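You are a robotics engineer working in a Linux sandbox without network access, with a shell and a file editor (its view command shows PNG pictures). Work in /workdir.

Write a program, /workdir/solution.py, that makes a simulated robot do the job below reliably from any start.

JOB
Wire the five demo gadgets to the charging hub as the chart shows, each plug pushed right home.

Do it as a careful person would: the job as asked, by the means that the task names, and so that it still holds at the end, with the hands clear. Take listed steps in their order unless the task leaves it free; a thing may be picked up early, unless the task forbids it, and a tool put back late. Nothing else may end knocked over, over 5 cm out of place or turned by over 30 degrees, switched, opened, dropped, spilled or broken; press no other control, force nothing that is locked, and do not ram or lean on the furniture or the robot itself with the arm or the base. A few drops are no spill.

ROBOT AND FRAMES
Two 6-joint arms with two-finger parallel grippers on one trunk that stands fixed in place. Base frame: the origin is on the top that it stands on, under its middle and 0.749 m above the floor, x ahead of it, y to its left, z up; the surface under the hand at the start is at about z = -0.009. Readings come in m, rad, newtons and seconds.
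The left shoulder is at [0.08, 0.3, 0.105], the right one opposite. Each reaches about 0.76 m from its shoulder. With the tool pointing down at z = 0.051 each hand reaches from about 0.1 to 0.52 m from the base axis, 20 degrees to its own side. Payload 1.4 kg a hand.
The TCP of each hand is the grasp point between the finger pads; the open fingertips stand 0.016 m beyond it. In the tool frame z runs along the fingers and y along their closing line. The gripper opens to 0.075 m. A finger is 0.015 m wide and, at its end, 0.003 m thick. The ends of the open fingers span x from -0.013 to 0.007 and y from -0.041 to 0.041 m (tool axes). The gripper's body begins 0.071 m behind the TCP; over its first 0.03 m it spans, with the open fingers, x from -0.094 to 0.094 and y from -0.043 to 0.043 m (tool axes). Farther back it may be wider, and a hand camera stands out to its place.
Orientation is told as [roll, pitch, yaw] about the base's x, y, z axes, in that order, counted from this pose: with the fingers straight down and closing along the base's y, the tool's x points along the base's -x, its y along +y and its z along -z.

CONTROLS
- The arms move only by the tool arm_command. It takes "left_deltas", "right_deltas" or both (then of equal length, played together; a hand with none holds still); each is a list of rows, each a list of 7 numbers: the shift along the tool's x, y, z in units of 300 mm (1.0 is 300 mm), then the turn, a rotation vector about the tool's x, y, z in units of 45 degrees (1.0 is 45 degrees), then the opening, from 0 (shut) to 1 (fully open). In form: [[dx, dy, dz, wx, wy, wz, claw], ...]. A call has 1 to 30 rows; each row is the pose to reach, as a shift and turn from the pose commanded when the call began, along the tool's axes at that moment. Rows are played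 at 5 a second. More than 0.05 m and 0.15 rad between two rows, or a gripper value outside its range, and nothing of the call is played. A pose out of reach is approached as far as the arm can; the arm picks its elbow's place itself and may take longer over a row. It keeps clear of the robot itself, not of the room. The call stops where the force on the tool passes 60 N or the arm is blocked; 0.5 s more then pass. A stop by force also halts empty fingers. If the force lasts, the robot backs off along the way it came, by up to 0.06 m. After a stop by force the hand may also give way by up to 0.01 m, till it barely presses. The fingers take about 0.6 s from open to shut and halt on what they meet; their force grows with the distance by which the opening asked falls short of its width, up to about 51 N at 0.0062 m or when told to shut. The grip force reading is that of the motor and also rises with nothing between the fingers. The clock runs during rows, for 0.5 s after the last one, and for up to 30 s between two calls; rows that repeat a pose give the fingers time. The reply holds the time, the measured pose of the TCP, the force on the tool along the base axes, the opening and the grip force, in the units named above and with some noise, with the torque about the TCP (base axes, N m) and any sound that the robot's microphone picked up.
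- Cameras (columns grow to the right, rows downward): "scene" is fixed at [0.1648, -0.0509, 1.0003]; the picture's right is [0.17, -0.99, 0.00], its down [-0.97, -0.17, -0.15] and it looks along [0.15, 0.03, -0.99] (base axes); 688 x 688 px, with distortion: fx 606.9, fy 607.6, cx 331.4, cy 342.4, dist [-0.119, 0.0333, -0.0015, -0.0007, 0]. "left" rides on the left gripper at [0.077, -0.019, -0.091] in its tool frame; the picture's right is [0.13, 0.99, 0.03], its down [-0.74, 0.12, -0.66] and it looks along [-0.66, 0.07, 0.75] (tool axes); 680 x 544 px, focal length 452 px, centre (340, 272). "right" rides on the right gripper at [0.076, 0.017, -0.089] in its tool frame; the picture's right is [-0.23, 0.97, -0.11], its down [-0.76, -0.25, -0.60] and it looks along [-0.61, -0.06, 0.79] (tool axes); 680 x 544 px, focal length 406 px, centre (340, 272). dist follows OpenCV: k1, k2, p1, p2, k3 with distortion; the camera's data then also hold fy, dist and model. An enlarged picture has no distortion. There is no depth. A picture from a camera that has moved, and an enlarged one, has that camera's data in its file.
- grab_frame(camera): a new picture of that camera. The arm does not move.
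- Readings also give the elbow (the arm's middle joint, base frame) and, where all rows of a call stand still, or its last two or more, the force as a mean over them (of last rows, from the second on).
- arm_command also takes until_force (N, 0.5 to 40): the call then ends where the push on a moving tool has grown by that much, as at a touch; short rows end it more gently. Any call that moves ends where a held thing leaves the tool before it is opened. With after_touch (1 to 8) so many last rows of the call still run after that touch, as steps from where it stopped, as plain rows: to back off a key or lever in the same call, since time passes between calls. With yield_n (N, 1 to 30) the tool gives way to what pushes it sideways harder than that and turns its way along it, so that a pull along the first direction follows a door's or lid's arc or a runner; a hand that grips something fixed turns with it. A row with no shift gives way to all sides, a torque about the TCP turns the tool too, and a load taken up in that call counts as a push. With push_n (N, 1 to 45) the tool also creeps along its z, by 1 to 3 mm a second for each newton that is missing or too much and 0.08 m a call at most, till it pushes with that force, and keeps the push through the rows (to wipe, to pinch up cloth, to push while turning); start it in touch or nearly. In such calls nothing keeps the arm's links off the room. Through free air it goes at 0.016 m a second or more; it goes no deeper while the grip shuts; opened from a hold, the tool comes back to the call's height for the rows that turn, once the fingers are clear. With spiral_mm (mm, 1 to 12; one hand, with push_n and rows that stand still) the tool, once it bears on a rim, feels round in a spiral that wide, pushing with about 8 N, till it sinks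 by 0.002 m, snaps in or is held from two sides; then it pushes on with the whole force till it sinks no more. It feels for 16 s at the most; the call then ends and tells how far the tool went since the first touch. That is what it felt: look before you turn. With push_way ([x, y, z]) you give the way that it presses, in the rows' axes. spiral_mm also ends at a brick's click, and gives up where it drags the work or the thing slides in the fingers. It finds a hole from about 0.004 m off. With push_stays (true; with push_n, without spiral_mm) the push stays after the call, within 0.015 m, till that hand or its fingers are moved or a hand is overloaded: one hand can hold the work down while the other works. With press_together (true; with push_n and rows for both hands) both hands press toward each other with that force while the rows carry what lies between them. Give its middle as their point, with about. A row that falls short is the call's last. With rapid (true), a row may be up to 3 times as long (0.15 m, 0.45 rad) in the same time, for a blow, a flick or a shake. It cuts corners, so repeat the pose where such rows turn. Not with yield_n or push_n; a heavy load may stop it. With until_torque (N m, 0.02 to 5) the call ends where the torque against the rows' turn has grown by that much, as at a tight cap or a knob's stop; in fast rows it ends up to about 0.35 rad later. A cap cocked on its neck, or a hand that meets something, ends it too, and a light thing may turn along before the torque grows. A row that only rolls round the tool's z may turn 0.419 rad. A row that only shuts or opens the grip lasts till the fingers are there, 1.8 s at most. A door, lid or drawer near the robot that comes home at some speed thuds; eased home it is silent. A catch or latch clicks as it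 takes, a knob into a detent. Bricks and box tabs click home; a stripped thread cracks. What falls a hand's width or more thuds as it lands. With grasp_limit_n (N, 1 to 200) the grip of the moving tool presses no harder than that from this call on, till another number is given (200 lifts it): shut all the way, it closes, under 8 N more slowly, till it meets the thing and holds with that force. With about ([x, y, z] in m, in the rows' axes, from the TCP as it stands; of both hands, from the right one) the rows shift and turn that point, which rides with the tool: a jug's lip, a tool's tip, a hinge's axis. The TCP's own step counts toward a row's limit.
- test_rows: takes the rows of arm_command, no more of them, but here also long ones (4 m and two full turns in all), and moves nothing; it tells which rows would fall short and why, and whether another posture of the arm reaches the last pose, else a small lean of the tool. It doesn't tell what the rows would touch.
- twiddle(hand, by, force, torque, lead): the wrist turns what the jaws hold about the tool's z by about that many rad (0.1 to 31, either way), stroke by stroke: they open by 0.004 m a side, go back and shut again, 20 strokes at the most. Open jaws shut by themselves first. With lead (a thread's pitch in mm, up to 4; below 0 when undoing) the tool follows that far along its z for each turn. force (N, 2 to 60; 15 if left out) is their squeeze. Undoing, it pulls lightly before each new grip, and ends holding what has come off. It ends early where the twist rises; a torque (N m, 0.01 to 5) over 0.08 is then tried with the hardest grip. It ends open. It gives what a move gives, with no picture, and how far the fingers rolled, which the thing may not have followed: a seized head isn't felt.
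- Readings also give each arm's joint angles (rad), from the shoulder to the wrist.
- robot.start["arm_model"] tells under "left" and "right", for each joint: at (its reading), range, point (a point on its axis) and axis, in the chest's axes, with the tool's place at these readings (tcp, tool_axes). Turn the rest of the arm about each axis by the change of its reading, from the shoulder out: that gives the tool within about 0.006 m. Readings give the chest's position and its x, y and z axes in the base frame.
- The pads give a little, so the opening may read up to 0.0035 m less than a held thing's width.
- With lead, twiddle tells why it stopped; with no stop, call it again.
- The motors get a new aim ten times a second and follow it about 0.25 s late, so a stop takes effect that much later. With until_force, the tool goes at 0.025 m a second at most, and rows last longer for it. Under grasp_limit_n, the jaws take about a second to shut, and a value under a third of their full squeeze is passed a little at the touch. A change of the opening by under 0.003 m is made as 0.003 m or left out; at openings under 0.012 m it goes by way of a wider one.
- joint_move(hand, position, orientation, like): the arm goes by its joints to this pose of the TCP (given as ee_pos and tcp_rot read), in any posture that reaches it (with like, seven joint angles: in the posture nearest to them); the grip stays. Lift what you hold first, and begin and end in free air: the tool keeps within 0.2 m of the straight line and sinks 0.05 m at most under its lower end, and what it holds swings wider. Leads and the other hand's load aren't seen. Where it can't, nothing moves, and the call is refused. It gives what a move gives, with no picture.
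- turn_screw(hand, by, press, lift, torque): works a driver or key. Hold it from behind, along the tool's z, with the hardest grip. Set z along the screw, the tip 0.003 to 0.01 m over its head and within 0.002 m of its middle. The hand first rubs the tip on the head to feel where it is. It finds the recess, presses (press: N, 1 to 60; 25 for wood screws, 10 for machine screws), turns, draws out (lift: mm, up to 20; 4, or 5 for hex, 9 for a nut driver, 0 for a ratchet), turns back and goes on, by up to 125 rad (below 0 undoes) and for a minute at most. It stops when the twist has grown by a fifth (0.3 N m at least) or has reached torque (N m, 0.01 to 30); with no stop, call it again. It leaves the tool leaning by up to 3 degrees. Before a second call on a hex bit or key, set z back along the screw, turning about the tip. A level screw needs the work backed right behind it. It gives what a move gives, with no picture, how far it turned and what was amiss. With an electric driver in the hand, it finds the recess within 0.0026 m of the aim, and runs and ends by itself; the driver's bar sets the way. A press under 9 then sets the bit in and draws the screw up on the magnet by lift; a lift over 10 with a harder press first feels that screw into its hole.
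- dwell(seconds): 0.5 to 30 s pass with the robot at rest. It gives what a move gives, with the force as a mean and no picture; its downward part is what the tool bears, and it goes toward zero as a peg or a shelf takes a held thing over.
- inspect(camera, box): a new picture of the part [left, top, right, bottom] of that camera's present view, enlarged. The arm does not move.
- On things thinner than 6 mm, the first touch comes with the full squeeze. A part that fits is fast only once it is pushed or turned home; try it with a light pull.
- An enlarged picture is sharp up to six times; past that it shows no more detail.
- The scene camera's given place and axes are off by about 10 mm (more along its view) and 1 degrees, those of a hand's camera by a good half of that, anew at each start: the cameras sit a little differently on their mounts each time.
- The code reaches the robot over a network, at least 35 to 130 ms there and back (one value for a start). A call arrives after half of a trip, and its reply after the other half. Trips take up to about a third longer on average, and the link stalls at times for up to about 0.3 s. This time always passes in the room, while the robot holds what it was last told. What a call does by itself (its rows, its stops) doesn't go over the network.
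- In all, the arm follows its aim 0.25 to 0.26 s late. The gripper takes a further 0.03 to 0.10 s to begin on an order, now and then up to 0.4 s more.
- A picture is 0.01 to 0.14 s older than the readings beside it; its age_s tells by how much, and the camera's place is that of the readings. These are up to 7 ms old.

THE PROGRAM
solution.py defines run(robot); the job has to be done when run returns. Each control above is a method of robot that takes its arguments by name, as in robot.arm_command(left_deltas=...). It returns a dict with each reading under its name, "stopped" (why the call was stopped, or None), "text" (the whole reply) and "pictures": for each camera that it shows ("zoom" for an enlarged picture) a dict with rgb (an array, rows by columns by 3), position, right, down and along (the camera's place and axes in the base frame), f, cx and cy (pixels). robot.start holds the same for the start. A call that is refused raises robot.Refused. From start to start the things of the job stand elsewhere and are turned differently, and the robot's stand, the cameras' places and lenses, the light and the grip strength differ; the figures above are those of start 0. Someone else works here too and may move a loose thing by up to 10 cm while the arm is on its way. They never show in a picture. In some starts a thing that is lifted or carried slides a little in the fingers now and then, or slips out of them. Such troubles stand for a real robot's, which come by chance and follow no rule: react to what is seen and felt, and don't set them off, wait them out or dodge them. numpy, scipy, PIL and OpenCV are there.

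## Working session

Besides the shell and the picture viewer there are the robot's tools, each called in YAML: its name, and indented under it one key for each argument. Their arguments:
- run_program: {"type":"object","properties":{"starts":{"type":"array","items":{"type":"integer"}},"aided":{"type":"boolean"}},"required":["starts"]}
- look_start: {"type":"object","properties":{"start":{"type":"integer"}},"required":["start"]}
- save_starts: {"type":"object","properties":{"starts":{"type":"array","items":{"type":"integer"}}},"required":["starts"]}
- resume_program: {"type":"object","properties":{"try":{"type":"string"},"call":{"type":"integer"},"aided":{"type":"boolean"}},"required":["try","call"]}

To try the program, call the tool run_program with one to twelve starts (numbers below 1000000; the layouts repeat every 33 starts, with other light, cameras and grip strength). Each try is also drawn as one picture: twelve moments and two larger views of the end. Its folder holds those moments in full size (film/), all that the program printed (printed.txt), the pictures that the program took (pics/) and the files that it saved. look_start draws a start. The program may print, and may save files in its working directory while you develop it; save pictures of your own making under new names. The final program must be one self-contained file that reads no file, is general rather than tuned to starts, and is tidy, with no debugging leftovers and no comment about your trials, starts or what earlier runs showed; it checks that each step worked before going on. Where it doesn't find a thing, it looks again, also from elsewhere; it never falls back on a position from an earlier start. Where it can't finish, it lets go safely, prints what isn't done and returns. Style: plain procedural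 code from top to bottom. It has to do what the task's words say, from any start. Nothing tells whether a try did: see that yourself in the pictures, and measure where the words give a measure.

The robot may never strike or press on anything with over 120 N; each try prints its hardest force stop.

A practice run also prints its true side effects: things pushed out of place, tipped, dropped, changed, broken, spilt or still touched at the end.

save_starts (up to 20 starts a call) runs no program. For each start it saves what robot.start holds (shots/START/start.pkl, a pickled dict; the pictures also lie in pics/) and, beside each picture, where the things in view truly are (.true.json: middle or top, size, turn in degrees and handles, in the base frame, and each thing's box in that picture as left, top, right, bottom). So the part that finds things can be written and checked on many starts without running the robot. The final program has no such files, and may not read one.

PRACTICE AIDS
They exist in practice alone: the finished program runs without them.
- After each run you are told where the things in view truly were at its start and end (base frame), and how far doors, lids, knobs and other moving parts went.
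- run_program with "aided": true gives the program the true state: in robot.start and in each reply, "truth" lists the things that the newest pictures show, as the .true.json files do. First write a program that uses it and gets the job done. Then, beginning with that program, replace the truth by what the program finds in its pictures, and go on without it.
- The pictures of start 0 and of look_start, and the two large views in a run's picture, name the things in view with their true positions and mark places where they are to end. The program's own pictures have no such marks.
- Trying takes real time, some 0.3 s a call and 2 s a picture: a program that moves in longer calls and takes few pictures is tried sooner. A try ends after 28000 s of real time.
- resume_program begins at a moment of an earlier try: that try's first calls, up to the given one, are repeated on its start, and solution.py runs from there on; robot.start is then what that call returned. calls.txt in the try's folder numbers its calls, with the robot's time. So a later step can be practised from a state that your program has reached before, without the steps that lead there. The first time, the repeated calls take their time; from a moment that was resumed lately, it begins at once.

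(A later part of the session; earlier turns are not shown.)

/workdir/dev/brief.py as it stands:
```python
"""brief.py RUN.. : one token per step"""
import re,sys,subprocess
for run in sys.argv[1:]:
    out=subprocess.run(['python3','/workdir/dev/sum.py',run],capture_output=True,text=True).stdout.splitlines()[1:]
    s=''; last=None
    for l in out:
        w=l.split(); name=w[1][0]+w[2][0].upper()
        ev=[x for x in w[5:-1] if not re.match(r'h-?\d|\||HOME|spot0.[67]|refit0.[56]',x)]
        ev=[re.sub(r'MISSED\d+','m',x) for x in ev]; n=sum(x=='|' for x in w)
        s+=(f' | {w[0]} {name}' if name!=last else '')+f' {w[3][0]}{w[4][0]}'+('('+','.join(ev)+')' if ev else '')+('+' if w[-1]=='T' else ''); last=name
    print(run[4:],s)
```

run_program:
  starts: [24,26,28,30,32,3,20,7,27,5,2]
  aided: true

```text
start 24: the program ran to its end; ended at 1490 s after 1291 calls; force stops 1, the hardest at 65 N; side effects: none; picture: runs/035_start24/film.png
truly, at the start (base frame, m): yellow lead middle [0.22, 0.05, -0.007]; yellow large plug middle [0.267, 0.209, -0.005], turned -20.0 degrees; yellow round plug middle [0.206, -0.111, -0.004], turned 168.0 degrees; red lead middle [0.121, 0.013, -0.007]; red large plug middle [0.193, 0.148, -0.005], turned -46.0 degrees; red small plug middle [0.173, -0.121, -0.005], turned -133.0 degrees; green lead middle [0.345, -0.004, -0.006]; green large plug middle [0.427, 0.145, -0.005], turned -28.0 degrees; green round plug middle [0.268, -0.157, -0.003], turned 153.0 degrees; blue lead middle [0.292, -0.105, -0.006]; blue large plug middle [0.366, 0.048, -0.002], turned -24.0 degrees; blue small plug middle [0.213, -0.256, -0.005], turned 153.0 degrees; purple lead middle [0.361, 0.054, -0.006]; purple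 large plug middle [0.374, 0.224, -0.005], turned -5.0 degrees; purple small plug middle [0.345, -0.116, -0.005], turned 172.0 degrees; camera module middle [0.309, -0.436, 0.005], turned -102.0 degrees
truly, at the end (base frame, m): yellow lead middle [0.346, 0.04, 0.025]; yellow large plug middle [0.383, 0.066, 0.009], turned -100.0 degrees; yellow round plug middle [0.447, 0.076, 0.056], turned -103.0 degrees; red lead middle [0.35, 0.136, 0.025]; red large plug middle [0.375, 0.026, 0.009], turned -102.0 degrees; red small plug middle [0.466, 0.178, 0.057], turned -101.0 degrees; green lead middle [0.272, -0.07, 0.027]; green large plug middle [0.249, 0.063, -0.002], turned 160.0 degrees; green round plug middle [0.405, -0.128, 0.057], turned 78.0 degrees; blue lead middle [0.358, -0.048, 0.022]; blue large plug middle [0.359, -0.054, 0.01], turned 79.0 degrees; blue small plug middle [0.422, -0.03, 0.056], turned -87.0 degrees; purple lead middle [0.303, -0.147, 0.029]; purple large plug middle [0.35, -0.094, 0.009], turned -100.0 degrees; purple small plug middle [0.379, -0.233, 0.056], turned -88.0 degrees; chassis middle [0.147, -0.545, 0.002], turned -105.0 degrees

start 26: the program ran to its end; ended at 886 s after 749 calls; force stops 0; side effects: none; picture: runs/035_start26/film.png
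truly, at the start (base frame, m): yellow lead middle [0.315, 0.091, 0.002]; yellow large plug middle [0.325, 0.245, 0.004], turned 36.0 degrees; yellow round plug middle [0.29, -0.073, 0.005], turned -170.0 degrees; red lead middle [0.171, -0.014, 0.002]; red large plug middle [0.188, 0.14, 0.004], turned -31.0 degrees; red small plug middle [0.149, -0.176, 0.004], turned 156.0 degrees; green lead middle [0.364, -0.082, 0.002]; green large plug middle [0.328, 0.074, 0.004], turned 45.0 degrees; green round plug middle [0.324, -0.217, 0.005], turned 131.0 degrees; blue lead middle [0.225, -0.097, 0.002]; blue large plug middle [0.248, 0.072, 0.004], turned -7.0 degrees; blue small plug middle [0.207, -0.266, 0.004], turned 172.0 degrees; purple lead middle [0.232, 0.073, 0.002]; purple large plug middle [0.213, 0.223, 0.004], turned 42.0 degrees; purple small plug middle [0.206, -0.092, 0.004], turned 179.0 degrees; camera module middle [0.366, -0.422, 0.014], turned -92.0 degrees
truly, at the end (base frame, m): yellow lead middle [0.305, 0.08, 0.033]; yellow large plug middle [0.357, 0.088, 0.018], turned -94.0 degrees; yellow round plug middle [0.419, 0.105, 0.066], turned -92.0 degrees; red lead middle [0.319, 0.118, 0.049]; red large plug middle [0.356, 0.046, 0.018], turned -93.0 degrees; red small plug middle [0.422, 0.209, 0.066], turned -92.0 degrees; green lead middle [0.301, -0.059, 0.022]; green large plug middle [0.354, 0.004, 0.019], turned -92.0 degrees; green round plug middle [0.41, -0.103, 0.066], turned -92.0 degrees; blue lead middle [0.317, -0.055, 0.022]; blue large plug middle [0.353, -0.037, 0.018], turned -93.0 degrees; blue small plug middle [0.413, 0.0, 0.065], turned -87.0 degrees; purple lead middle [0.293, -0.155, 0.029]; purple large plug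 middle [0.35, -0.079, 0.019], turned -92.0 degrees; purple small plug middle [0.405, -0.206, 0.065], turned -92.0 degrees; chassis middle [0.24, -0.547, 0.01], turned -81.0 degrees

start 28: the program ran to its end; ended at 938 s after 834 calls; force stops 2, the hardest at 60 N; side effects: none; picture: runs/035_start28/film.png
truly, at the start (base frame, m): yellow lead middle [0.395, 0.17, -0.002]; yellow large plug middle [0.396, 0.323, -0.003], turned 44.0 degrees; yellow round plug middle [0.382, 0.002, -0.002], turned 179.0 degrees; red lead middle [0.12, 0.048, -0.005]; red large plug middle [0.203, 0.189, -0.004], turned -49.0 degrees; red small plug middle [0.127, -0.11, -0.004], turned -154.0 degrees; green lead middle [0.368, -0.07, -0.005]; green large plug middle [0.368, 0.101, -0.003], turned 1.0 degrees; green round plug middle [0.359, -0.242, -0.002], turned 175.0 degrees; blue lead middle [0.348, 0.083, -0.005]; blue large plug middle [0.409, 0.242, -0.004], turned -18.0 degrees; blue small plug middle [0.321, -0.08, -0.004], turned -174.0 degrees; purple lead middle [0.378, 0.013, -0.003]; purple large plug middle [0.423, 0.172, -0.004], turned -12.0 degrees; purple small plug middle [0.394, -0.133, -0.003], turned -144.0 degrees; camera module middle [0.35, -0.369, 0.007], turned -101.0 degrees
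truly, at the end (base frame, m): yellow lead middle [0.361, 0.151, 0.035]; yellow large plug middle [0.415, 0.14, 0.012], turned -101.0 degrees; yellow round plug middle [0.479, 0.145, 0.059], turned -101.0 degrees; red lead middle [0.38, 0.204, 0.026]; red large plug middle [0.407, 0.097, 0.012], turned -101.0 degrees; red small plug middle [0.498, 0.247, 0.059], turned -99.0 degrees; green lead middle [0.335, -0.009, 0.016]; green large plug middle [0.399, 0.054, 0.011], turned -101.0 degrees; green round plug middle [0.44, -0.06, 0.058], turned -100.0 degrees; blue lead middle [0.341, 0.017, 0.035]; blue large plug middle [0.391, 0.012, 0.012], turned -102.0 degrees; blue small plug middle [0.459, 0.043, 0.058], turned -100.0 degrees; purple lead middle [0.318, -0.096, 0.022]; purple large plug middle [0.383, -0.03, 0.012], turned -101.0 degrees; purple small plug middle [0.42, -0.161, 0.058], turned -100.0 degrees; chassis middle [0.197, -0.479, 0.003], turned -72.0 degrees

start 30: the program ran to its end; ended at 948 s after 827 calls; force stops 0; side effects: none; picture: runs/035_start30/film.png
truly, at the start (base frame, m): yellow lead middle [0.387, 0.084, -0.004]; yellow large plug middle [0.428, 0.249, -0.002], turned -13.0 degrees; yellow round plug middle [0.365, -0.088, -0.001], turned 170.0 degrees; red lead middle [0.099, -0.077, -0.004]; red large plug middle [0.143, 0.073, -0.002], turned -46.0 degrees; red small plug middle [0.161, -0.218, -0.002], turned -124.0 degrees; green lead middle [0.262, -0.02, -0.004]; green large plug middle [0.343, 0.126, -0.002], turned -36.0 degrees; green round plug middle [0.247, -0.183, -0.001], turned -163.0 degrees; blue lead middle [0.298, -0.123, -0.004]; blue large plug middle [0.341, 0.042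, -0.002], turned -15.0 degrees; blue small plug middle [0.268, -0.291, -0.002], turned 170.0 degrees; purple lead middle [0.235, 0.031, -0.004]; purple large plug middle [0.253, 0.194, -0.002], turned 8.0 degrees; purple small plug middle [0.16, -0.12, -0.002], turned 148.0 degrees; camera module middle [0.334, -0.437, 0.008], turned -101.0 degrees
truly, at the end (base frame, m): yellow lead middle [0.347, 0.071, 0.019]; yellow large plug middle [0.397, 0.068, 0.012], turned -102.0 degrees; yellow round plug middle [0.46, 0.078, 0.061], turned 131.0 degrees; red lead middle [0.361, 0.134, 0.031]; red large plug middle [0.391, 0.027, 0.012], turned -101.0 degrees; red small plug middle [0.48, 0.18, 0.06], turned -100.0 degrees; green lead middle [0.32, -0.067, 0.014]; green large plug middle [0.384, -0.013, 0.012], turned -101.0 degrees; green round plug middle [0.421, -0.127, 0.061], turned -99.0 degrees; blue lead middle [0.325, -0.05, 0.026]; blue large plug middle [0.376, -0.054, 0.012], turned -101.0 degrees; blue small plug middle [0.44, -0.025, 0.059], turned -97.0 degrees; purple lead middle [0.302, -0.16, 0.023]; purple large plug middle [0.368, -0.094, 0.012], turned -101.0 degrees; purple small plug middle [0.403, -0.229, 0.059], turned -101.0 degrees; chassis middle [0.197, -0.56, 0.004], turned -99.0 degrees

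start 32: the program ran to its end; ended at 1622 s after 1475 calls; force stops 0; side effects: none; picture: runs/035_start32/film.png
truly, at the start (base frame, m): yellow lead middle [0.275, 0.215, -0.007]; yellow large plug middle [0.218, 0.369, -0.006], turned 38.0 degrees; yellow round plug middle [0.295, 0.043, -0.004], turned -173.0 degrees; red lead middle [0.238, 0.115, -0.007]; red large plug middle [0.219, 0.282, -0.006], turned 3.0 degrees; red small plug middle [0.261, -0.053, -0.006], turned -168.0 degrees; green lead middle [0.286, 0.052, -0.007]; green large plug middle [0.254, 0.22, -0.006], turned 12.0 degrees; green round plug middle [0.318, -0.119, -0.004], turned -169.0 degrees; blue lead middle [0.235, -0.034, -0.008]; blue large plug middle [0.18, 0.127, -0.006], turned 19.0 degrees; blue small plug middle [0.29, -0.196, -0.006], turned -161.0 degrees; purple lead middle [0.096, 0.068, -0.008]; purple large plug middle [0.16, 0.221, -0.006], turned -9.0 degrees; purple small plug middle [0.09, -0.086, -0.006], turned -152.0 degrees; camera module middle [0.426, -0.289, 0.004], turned -77.0 degrees
truly, at the end (base frame, m): yellow lead middle [0.237, 0.179, 0.018]; yellow large plug middle [0.279, 0.198, 0.009], turned -76.0 degrees; yellow round plug middle [0.33, 0.232, 0.057], turned -135.0 degrees; red lead middle [0.16, -0.088, -0.002]; red large plug middle [0.274, -0.171, -0.001], turned -94.0 degrees; red small plug middle [0.171, 0.025, -0.004], turned 107.0 degrees; green lead middle [0.262, 0.034, 0.017]; green large plug middle [0.298, 0.118, 0.009], turned -77.0 degrees; green round plug middle [0.378, 0.029, 0.057], turned -75.0 degrees; blue lead middle [0.265, 0.059, 0.018]; blue large plug middle [0.308, 0.078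, 0.009], turned -77.0 degrees; blue small plug middle [0.356, 0.131, 0.056], turned -76.0 degrees; purple lead middle [0.282, -0.048, 0.018]; purple large plug middle [0.318, 0.037, 0.009], turned -76.0 degrees; purple small plug middle [0.404, -0.071, 0.055], turned -77.0 degrees; chassis middle [0.343, -0.452, 0.001], turned -83.0 degrees

start 3: the program ran to its end; ended at 896 s after 721 calls; force stops 0; side effects: none; picture: runs/035_start3/film.png
truly, at the start (base frame, m): yellow lead middle [0.302, 0.147, -0.003]; yellow large plug middle [0.361, 0.306, -0.003], turned -11.0 degrees; yellow round plug middle [0.267, -0.012, -0.001], turned -167.0 degrees; red lead middle [0.129, -0.074, -0.005]; red large plug middle [0.133, 0.095, -0.003], turned -3.0 degrees; red small plug middle [0.111, -0.241, -0.003], turned 162.0 degrees; green lead middle [0.289, -0.074, -0.005]; green large plug middle [0.313, 0.096, -0.003], turned -12.0 degrees; green round plug middle [0.28, -0.246, -0.002], turned 178.0 degrees; blue lead middle [0.315, 0.065, -0.005]; blue large plug middle [0.273, 0.212, -0.002], turned 56.0 degrees; blue small plug middle [0.29, -0.101, -0.003], turned 174.0 degrees; purple lead middle [0.161, 0.011, -0.005]; purple large plug middle [0.156, 0.183, -0.003], turned 2.0 degrees; purple small plug middle [0.166, -0.159, -0.003], turned -179.0 degrees; camera module middle [0.306, -0.405, 0.008], turned -95.0 degrees
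truly, at the end (base frame, m): yellow lead middle [0.272, 0.11, 0.023]; yellow large plug middle [0.322, 0.109, 0.013], turned -96.0 degrees; yellow round plug middle [0.387, 0.119, 0.059], turned -95.0 degrees; red lead middle [0.281, 0.17, 0.026]; red large plug middle [0.318, 0.066, 0.013], turned -96.0 degrees; red small plug middle [0.395, 0.223, 0.059], turned -95.0 degrees; green lead middle [0.259, -0.037, 0.017]; green large plug middle [0.314, 0.022, 0.013], turned -97.0 degrees; green round plug middle [0.368, -0.088, 0.059], turned -95.0 degrees; blue lead middle [0.262, 0.018, 0.023]; blue large plug middle [0.31, -0.022, 0.013], turned -96.0 degrees; blue small plug middle [0.376, 0.016, 0.059], turned 85.0 degrees; purple lead middle [0.247, -0.137, 0.022]; purple large plug middle [0.306, -0.066, 0.013], turned -95.0 degrees; purple small plug middle [0.356, -0.191, 0.059], turned -95.0 degrees; chassis middle [0.158, -0.524, 0.004], turned -108.0 degrees

start 20: the program ran to its end; ended at 893 s after 748 calls; force stops 0; side effects: none; picture: runs/035_start20/film.png
truly, at the start (base frame, m): yellow lead middle [0.295, 0.061, -0.004]; yellow large plug middle [0.275, 0.231, -0.003], turned 7.0 degrees; yellow round plug middle [0.313, -0.11, -0.001], turned -176.0 degrees; red lead middle [0.226, -0.143, -0.004]; red large plug middle [0.154, 0.012, -0.003], turned 25.0 degrees; red small plug middle [0.297, -0.298, -0.003], turned -155.0 degrees; green lead middle [0.327, -0.005, -0.004]; green large plug middle [0.33, 0.166, -0.003], turned -2.0 degrees; green round plug middle [0.32, -0.177, -0.001], turned 173.0 degrees; blue lead middle [0.212, -0.021, -0.002]; blue large plug middle [0.218, 0.15, -0.003], turned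 -1.0 degrees; blue small plug middle [0.216, -0.191, -0.003], turned -174.0 degrees; purple lead middle [0.225, 0.055, -0.001]; purple large plug middle [0.246, 0.214, -0.002], turned -14.0 degrees; purple small plug middle [0.276, -0.078, -0.001], turned -154.0 degrees; camera module middle [0.394, -0.415, 0.008], turned -87.0 degrees
truly, at the end (base frame, m): yellow lead middle [0.284, 0.075, 0.027]; yellow large plug middle [0.336, 0.093, 0.012], turned -87.0 degrees; yellow round plug middle [0.395, 0.115, 0.059], turned -86.0 degrees; red lead middle [0.283, 0.147, 0.024]; red large plug middle [0.338, 0.051, 0.012], turned -88.0 degrees; red small plug middle [0.387, 0.219, 0.059], turned -87.0 degrees; green lead middle [0.315, -0.093, 0.011]; green large plug middle [0.34, 0.007, 0.012], turned -84.0 degrees; green round plug middle [0.407, -0.093, 0.059], turned -85.0 degrees; blue lead middle [0.306, -0.054, 0.018]; blue large plug middle [0.343, -0.034, 0.012], turned -87.0 degrees; blue small plug middle [0.4, 0.008, 0.058], turned -78.0 degrees; purple lead middle [0.322, -0.127, 0.02]; purple large plug middle [0.345, -0.076, 0.013], turned -86.0 degrees; purple small plug middle [0.412, -0.196, 0.059], turned -86.0 degrees; front cover middle [0.264, -0.448, 0.003], turned -52.0 degrees

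start 7: the program ran to its end; ended at 865 s after 721 calls; force stops 0; side effects: none; picture: runs/035_start7/film.png
truly, at the start (base frame, m): yellow lead middle [0.388, 0.108, -0.002]; yellow large plug middle [0.385, 0.248, -0.002], turned 62.0 degrees; yellow round plug middle [0.383, -0.055, 0.0], turned -164.0 degrees; red lead middle [0.168, -0.024, -0.004]; red large plug middle [0.131, 0.141, -0.002], turned 18.0 degrees; red small plug middle [0.233, -0.178, -0.002], turned -155.0 degrees; green lead middle [0.4, -0.062, -0.003]; green large plug middle [0.352, 0.102, -0.002], turned 16.0 degrees; green round plug middle [0.449, -0.229, 0.0], turned -164.0 degrees; blue lead middle [0.316, 0.024, -0.004]; blue large plug middle [0.27, 0.17, -0.002], turned 46.0 degrees; blue small plug middle [0.289, -0.14, -0.002], turned 171.0 degrees; purple lead middle [0.328, 0.005, -0.003]; purple large plug middle [0.225, 0.101, -0.002], turned 91.0 degrees; purple small plug middle [0.336, -0.155, -0.002], turned 163.0 degrees; camera module middle [0.483, -0.424, 0.009], turned -82.0 degrees
truly, at the end (base frame, m): yellow lead middle [0.319, 0.077, 0.032]; yellow large plug middle [0.379, 0.076, 0.013], turned -82.0 degrees; yellow round plug middle [0.434, 0.104, 0.061], turned -81.0 degrees; red lead middle [0.325, 0.127, 0.025]; red large plug middle [0.385, 0.035, 0.013], turned -82.0 degrees; red small plug middle [0.421, 0.207, 0.06], turned -81.0 degrees; green lead middle [0.349, -0.087, 0.018]; green large plug middle [0.391, -0.007, 0.013], turned -82.0 degrees; green round plug middle [0.464, -0.102, 0.061], turned -81.0 degrees; blue lead middle [0.374, -0.072, 0.016]; blue large plug middle [0.397, -0.049, 0.013],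 turned -83.0 degrees; blue small plug middle [0.451, 0.001, 0.06], turned -81.0 degrees; purple lead middle [0.363, -0.176, 0.023]; purple large plug middle [0.403, -0.091, 0.014], turned -82.0 degrees; purple small plug middle [0.481, -0.205, 0.06], turned -82.0 degrees; front cover middle [0.364, -0.456, 0.004], turned -84.0 degrees

start 27: the program ran to its end; ended at 1057 s after 929 calls; force stops 0; side effects: none; picture: runs/035_start27/film.png
truly, at the start (base frame, m): yellow lead middle [0.293, -0.038, -0.003]; yellow large plug middle [0.281, 0.132, -0.003], turned 4.0 degrees; yellow round plug middle [0.3, -0.21, -0.001], turned 179.0 degrees; red lead middle [0.103, -0.017, -0.004]; red large plug middle [0.076, 0.15, -0.003], turned 2.0 degrees; red small plug middle [0.149, -0.178, -0.002], turned -178.0 degrees; green lead middle [0.184, 0.014, -0.004]; green large plug middle [0.147, 0.177, -0.003], turned 15.0 degrees; green round plug middle [0.182, -0.156, -0.001], turned 173.0 degrees; blue lead middle [0.285, -0.118, -0.004]; blue large plug middle [0.301, 0.052, -0.003], turned -2.0 degrees; blue small plug middle [0.269, -0.287, -0.002], turned 177.0 degrees; purple lead middle [0.253, 0.148, -0.004]; purple large plug middle [0.279, 0.313, -0.003], turned -18.0 degrees; purple small plug middle [0.257, -0.014, -0.002], turned 166.0 degrees; wiring chart middle [0.549, 0.078, 0.207], turned -92.0 degrees
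truly, at the end (base frame, m): yellow lead middle [0.257, 0.08, 0.014]; yellow large plug middle [0.298, 0.099, 0.012], turned -91.0 degrees; yellow round plug middle [0.361, 0.118, 0.059], turned -90.0 degrees; red lead middle [0.255, 0.13, 0.054]; red large plug middle [0.297, 0.057, 0.012], turned -91.0 degrees; red small plug middle [0.359, 0.222, 0.06], turned -87.0 degrees; green lead middle [0.245, -0.058, 0.02]; green large plug middle [0.296, 0.016, 0.012], turned -91.0 degrees; green round plug middle [0.357, -0.089, 0.059], turned -91.0 degrees; blue lead middle [0.247, 0.011, 0.027]; blue large plug middle [0.296, -0.025, 0.012], turned -94.0 degrees; blue small plug middle [0.356, 0.015, 0.06], turned -91.0 degrees; purple lead middle [0.245, -0.15, 0.017]; purple large plug middle [0.295, -0.067, 0.012], turned -90.0 degrees; purple small plug middle [0.353, -0.194, 0.059], turned -90.0 degrees; chassis middle [0.195, -0.551, 0.004], turned -86.0 degrees

start 5: the program ran to its end; ended at 1532 s after 1399 calls; force stops 0; side effects: none; picture: runs/035_start5/film.png
truly, at the start (base frame, m): yellow lead middle [0.268, -0.056, 0.004]; yellow large plug middle [0.216, 0.082, 0.004], turned 27.0 degrees; yellow round plug middle [0.31, -0.218, 0.003], turned -170.0 degrees; red lead middle [0.162, -0.19, 0.001]; red large plug middle [0.138, -0.037, 0.002], turned -16.0 degrees; red small plug middle [0.255, -0.312, 0.004], turned -125.0 degrees; green lead middle [0.271, -0.129, 0.001]; green large plug middle [0.18, 0.009, 0.002], turned 46.0 degrees; green round plug middle [0.311, -0.294, 0.003], turned -173.0 degrees; blue lead middle [0.245, -0.13, 0.004]; blue large plug middle [0.21, 0.019, 0.002], turned 29.0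 degrees; blue small plug middle [0.164, -0.251, 0.002], turned 114.0 degrees; purple lead middle [0.251, -0.084, 0.002]; purple large plug middle [0.305, 0.058, 0.004], turned -56.0 degrees; purple small plug middle [0.226, -0.251, 0.002], turned 173.0 degrees; wiring chart middle [0.541, -0.195, 0.207], turned -92.0 degrees
truly, at the end (base frame, m): yellow lead middle [0.312, -0.046, 0.039]; yellow large plug middle [0.313, 0.008, 0.016], turned -87.0 degrees; yellow round plug middle [0.372, 0.028, 0.064], turned -89.0 degrees; red lead middle [0.283, 0.068, 0.033]; red large plug middle [0.312, -0.032, 0.016], turned -91.0 degrees; red small plug middle [0.376, 0.133, 0.063], turned -91.0 degrees; green lead middle [0.267, -0.158, 0.017]; green large plug middle [0.311, -0.073, 0.016], turned -91.0 degrees; green round plug middle [0.367, -0.179, 0.064], turned -89.0 degrees; blue lead middle [0.199, -0.086, 0.02]; blue large plug middle [0.31, -0.113, 0.016], turned -96.0 degrees; blue small plug middle [0.218, -0.008, 0.004], turned 148.0 degrees; purple lead middle [0.314, -0.183, 0.043]; purple large plug middle [0.309, -0.155, 0.016], turned 88.0 degrees; purple small plug middle [0.365, -0.282, 0.063], turned 88.0 degrees; front cover middle [0.205, -0.51, 0.007], turned -114.0 degrees

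start 2: the program ran to its end; ended at 1263 s after 1134 calls; force stops 0; side effects: none; picture: runs/035_start2/film.png
truly, at the start (base frame, m): yellow lead middle [0.332, -0.041, -0.004]; yellow large plug middle [0.357, 0.099, -0.003], turned 26.0 degrees; yellow round plug middle [0.23, -0.163, -0.002], turned 160.0 degrees; red lead middle [0.149, -0.093, -0.005]; red large plug middle [0.138, 0.067, -0.003], turned 24.0 degrees; red small plug middle [0.175, -0.239, -0.003], turned -124.0 degrees; green lead middle [0.317, -0.11, -0.003]; green large plug middle [0.342, 0.02, -0.003], turned 16.0 degrees; green round plug middle [0.284, -0.263, -0.002], turned 177.0 degrees; blue lead middle [0.349, -0.198, -0.005]; blue large plug middle [0.271, -0.052, -0.003], turned 33.0 degrees; blue small plug middle [0.371, -0.363, -0.003], turned 177.0 degrees; purple lead middle [0.192, -0.019, -0.003]; purple large plug middle [0.292, 0.113, -0.003], turned -45.0 degrees; purple small plug middle [0.17, -0.175, -0.003], turned -166.0 degrees; wiring chart middle [0.62, -0.149, 0.206], turned -97.0 degrees
truly, at the end (base frame, m): yellow lead middle [0.363, -0.065, 0.018]; yellow large plug middle [0.378, -0.043, 0.011], turned -96.0 degrees; yellow round plug middle [0.441, -0.027, 0.059], turned -94.0 degrees; red lead middle [0.336, 0.022, 0.029]; red large plug middle [0.374, -0.083, 0.011], turned -97.0 degrees; red small plug middle [0.448, 0.077, 0.059], turned -94.0 degrees; green lead middle [0.32, -0.169, 0.019]; green large plug middle [0.37, -0.124, 0.011], turned -95.0 degrees; green round plug middle [0.422, -0.234, 0.058], turned -4.0 degrees; blue lead middle [0.239, -0.105, 0.006]; blue large plug middle [0.366, -0.165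, 0.012], turned -95.0 degrees; blue small plug middle [0.186, -0.049, -0.002], turned 111.0 degrees; purple lead middle [0.304, -0.283, 0.017]; purple large plug middle [0.363, -0.206, 0.012], turned -95.0 degrees; purple small plug middle [0.409, -0.337, 0.058], turned -94.0 degrees; front cover middle [0.26, -0.56, 0.002], turned -96.0 degrees
```

```bash
cd /workdir && ls runs | tail -15 && python3 dev/brief.py 035_start24 035_start32 035_start5 035_start2 035_start28 && grep -n "STOPPED" runs/035_start*/out.txt | cut -c1-260 | head -40
```

```text
034_start27
034_start29
034_start3
034_start5
035_start2
035_start20
035_start24
035_start26
035_start27
035_start28
035_start3
035_start30
035_start32
035_start5
035_start7
start24  | 81 bL pr+ | 118 pL sl | 150 gL sl(STOPPED,gap0.0,refit0.06) tr tl sl(gap0.0,refit0.01) tr | 271 yL pr+ | 311 yR pl+ | 355 pS dl sr | 419 gL sr(gap0.0,gap0.0,gap0.0) dr | 505 pS sl | 539 pL sl | 569 pS pr+ | 614 pL tr pr+ | 716 gL tr | 743 rL pr+ | 784 rS pl+ | 829 bS sl pl+ | 943 gL sr(spot0.44/0.38,refit0.22,pop) | 967 bL tr tr sr pl(nosock,noclose)+ | 1102 gL tl sr(gap76.4) sl(gap67.2) sl(gap71.5) sl(gap66.4) | 1256 gR pl+
start32  | 82 yL sl | 120 gL tl | 150 yR sl | 182 gR sr | 214 yL dr sr pl(poor)+ | 319 yR pl+ | 363 rL sl sl(gap63.3) | 431 rS sl | 463 rL pl sl | 512 rS sl | 526 gL tr | 585 rS sl(nospot) tl | 627 gL pr+ | 671 bL tl pr+ | 734 bS pl+ | 771 gR pl+ | 808 rS pl(spot0.5/0.46,refit0.26,gap0.0,refit0.35,gap0.0,refit0.4,gapedge) | 855 pS sr | 889 rS sl pl sl sr(nospot) tl | 1044 pS pl+ | 1086 pL pr+ | 1128 rS tl sl pl sl | 1238 rL tr pr sr(gap68.0) sr(gap67.9) tr pr sr sr(gap65.4) sl(gap67.9)
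start5  | 87 yR tl | 119 gR sr | 153 gL tr tl pr+ | 247 gR sr sr pr(STOPPED)+ | 349 bL pr+ | 393 bS pl sr(gap-67.9) sr(gap116.0) sr(gap89.0) pr(gap4.8) pr pr(spot0.43/0) pr | 794 rL pr(nosock)+ | 855 bS tr tl(pop) sr(gap91.1,STOPPED) sr(gap91.5) | 986 rL pl+ | 1027 yL pr(TIGHT)+ | 1069 rS sr | 1098 yR pl+ | 1141 rS pl+ | 1181 pS sr pr(m)+ | 1265 pL pr pr(nosock,nosock)+ | 1356 bS pr tl
start2  | 86 bS sr | 117 gL pr+ | 165 yL sl pr+ | 242 yR sr pl(refit0.4,TIGHT)+ | 341 bL pr+ | 382 bS sr(gap81.0) tl sr(gap65.4) sr(gap91.3) pr sl(gap88.5) sr(gap84.2) pr(gapedge) sr(gap62.9) | 673 pS sl(gap0.0) pr(m)+ | 769 pL pr+ | 808 gR sr sr pr+ | 922 bS pr sr(gap66.7) | 970 rL pr+ | 1009 rS sr pl+ | 1079 bS tr tr
start28  | 88 yR tl | 116 pL sl(gap0.0,gap0.0,STOPPED,gap0.0) sl(gap0.0,gap0.0,STOPPED,gap1.6) tr | 252 gL pr+ | 292 gR pl(noclose)+ | 360 pS sl pr(m)+ | 445 pL pr+ | 491 bL tl pl+ | 554 bS pl+ | 589 yL sl sl pl+ | 694 yR sr pl(noclose)+ | 762 rL pl+ | 796 rS pl+
runs/035_start24/out.txt:46:[162 189] STOPPED ['(left hand): the force on the tool passed its limit at 65 N (the readi'] [424 137 16]
runs/035_start27/out.txt:52:[228 242] STOPPED ['(left hand): the held thing left the tool; the commanded pose is now t'] [147 -106 49]
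runs/035_start28/out.txt:36:[151 160] STOPPED ['(left hand): the force on the tool passed its limit at 60 N (the readi'] [419 170 12]
runs/035_start28/out.txt:50:[199 202] STOPPED ['(left hand): the force on the tool passed its limit at 60 N (the readi'] [420 172 13]
runs/035_start5/out.txt:90:[340 370] STOPPED ['(right hand): the arm was blocked; the commanded pose is now the measu'] [371 -169 71]
runs/035_start5/out.txt:243:[946 984] STOPPED ["(row 2: the arm would meet the robot's body; short by 0.005 m and 0 "] [219 23 15]
```

```bash
cd /workdir && wc src/*.py && cat src/l_run.py
```

```text
   102    766   5214 src/a_head.py
   145    873   6659 src/b_arm.py
    95    543   4359 src/c_cam.py
   181   1210   9384 src/d_scene.py
   138   1045   8055 src/e_rig.py
   129   1013   7540 src/f_hand.py
    65    455   4205 src/g_chart.py
   150   1081   7463 src/h_motion.py
    70    439   3628 src/h_true.py
   164    940   8018 src/i_survey.py
   350   2620  19485 src/j_plan.py
   383   2528  19573 src/k_act.py
    40    181   1748 src/l_run.py
  2012  13694 105331 total
# ---------------------------------------------------------------- the job

def wire_up(world):
    """Plug in one plug after another, looking at the table anew before each step."""
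    while True:
        look_from_above(world)
        pending = [job for job in world["jobs"] if not job["done"] and job["turns"] < MOST_TURNS
                   and (its_turn(world, job) or hemmed_in(world, job))]
        if not pending:
            return
        for job in sorted(pending, key=lambda job: awkwardness(world, job)):
            if not job["plug"] or (not job["plug"]["score"] and job["turns"] % 3 == 2):
                print("LOOK WITH HANDS")  # DEV
                look_with_hands(world)
            step = job["plug"] and plan_step(world, job)
            if step:
                break
            print("NO PLAN", job["name"])  # DEV
        report(world, job, step, pending)  # DEV
        job["turns"] += 1 if step else 3
        if step:
            carry_out(world, job, step)
        print("RESULT", job["name"], job["done"])  # DEV


def run(robot):
    world = {"robot": robot, "arms": [make_arm(robot, name) for name in ("left", "right")],
             "view": robot.start["pictures"]["scene"], "view's error": (np.zeros(3), np.eye(3)), "table": 0.0,
             "scale": dict.fromkeys(PLUG_SIZE, 1.0), "gadgets": {}, "jobs": [],
             "scale weight": {kind: spread ** -2 for kind, spread in SCALE_SPREAD.items()}}
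    missing = take_stock(world)
    if missing:
        print(f"Nothing is wired: could not find {missing}.")
    else:
        wire_up(world)
    for arm in world["arms"]:
        park(world, arm)
    for job in world["jobs"]:
        if not job["done"]:
            print(f"Not plugged in: {job['name']}.")
```

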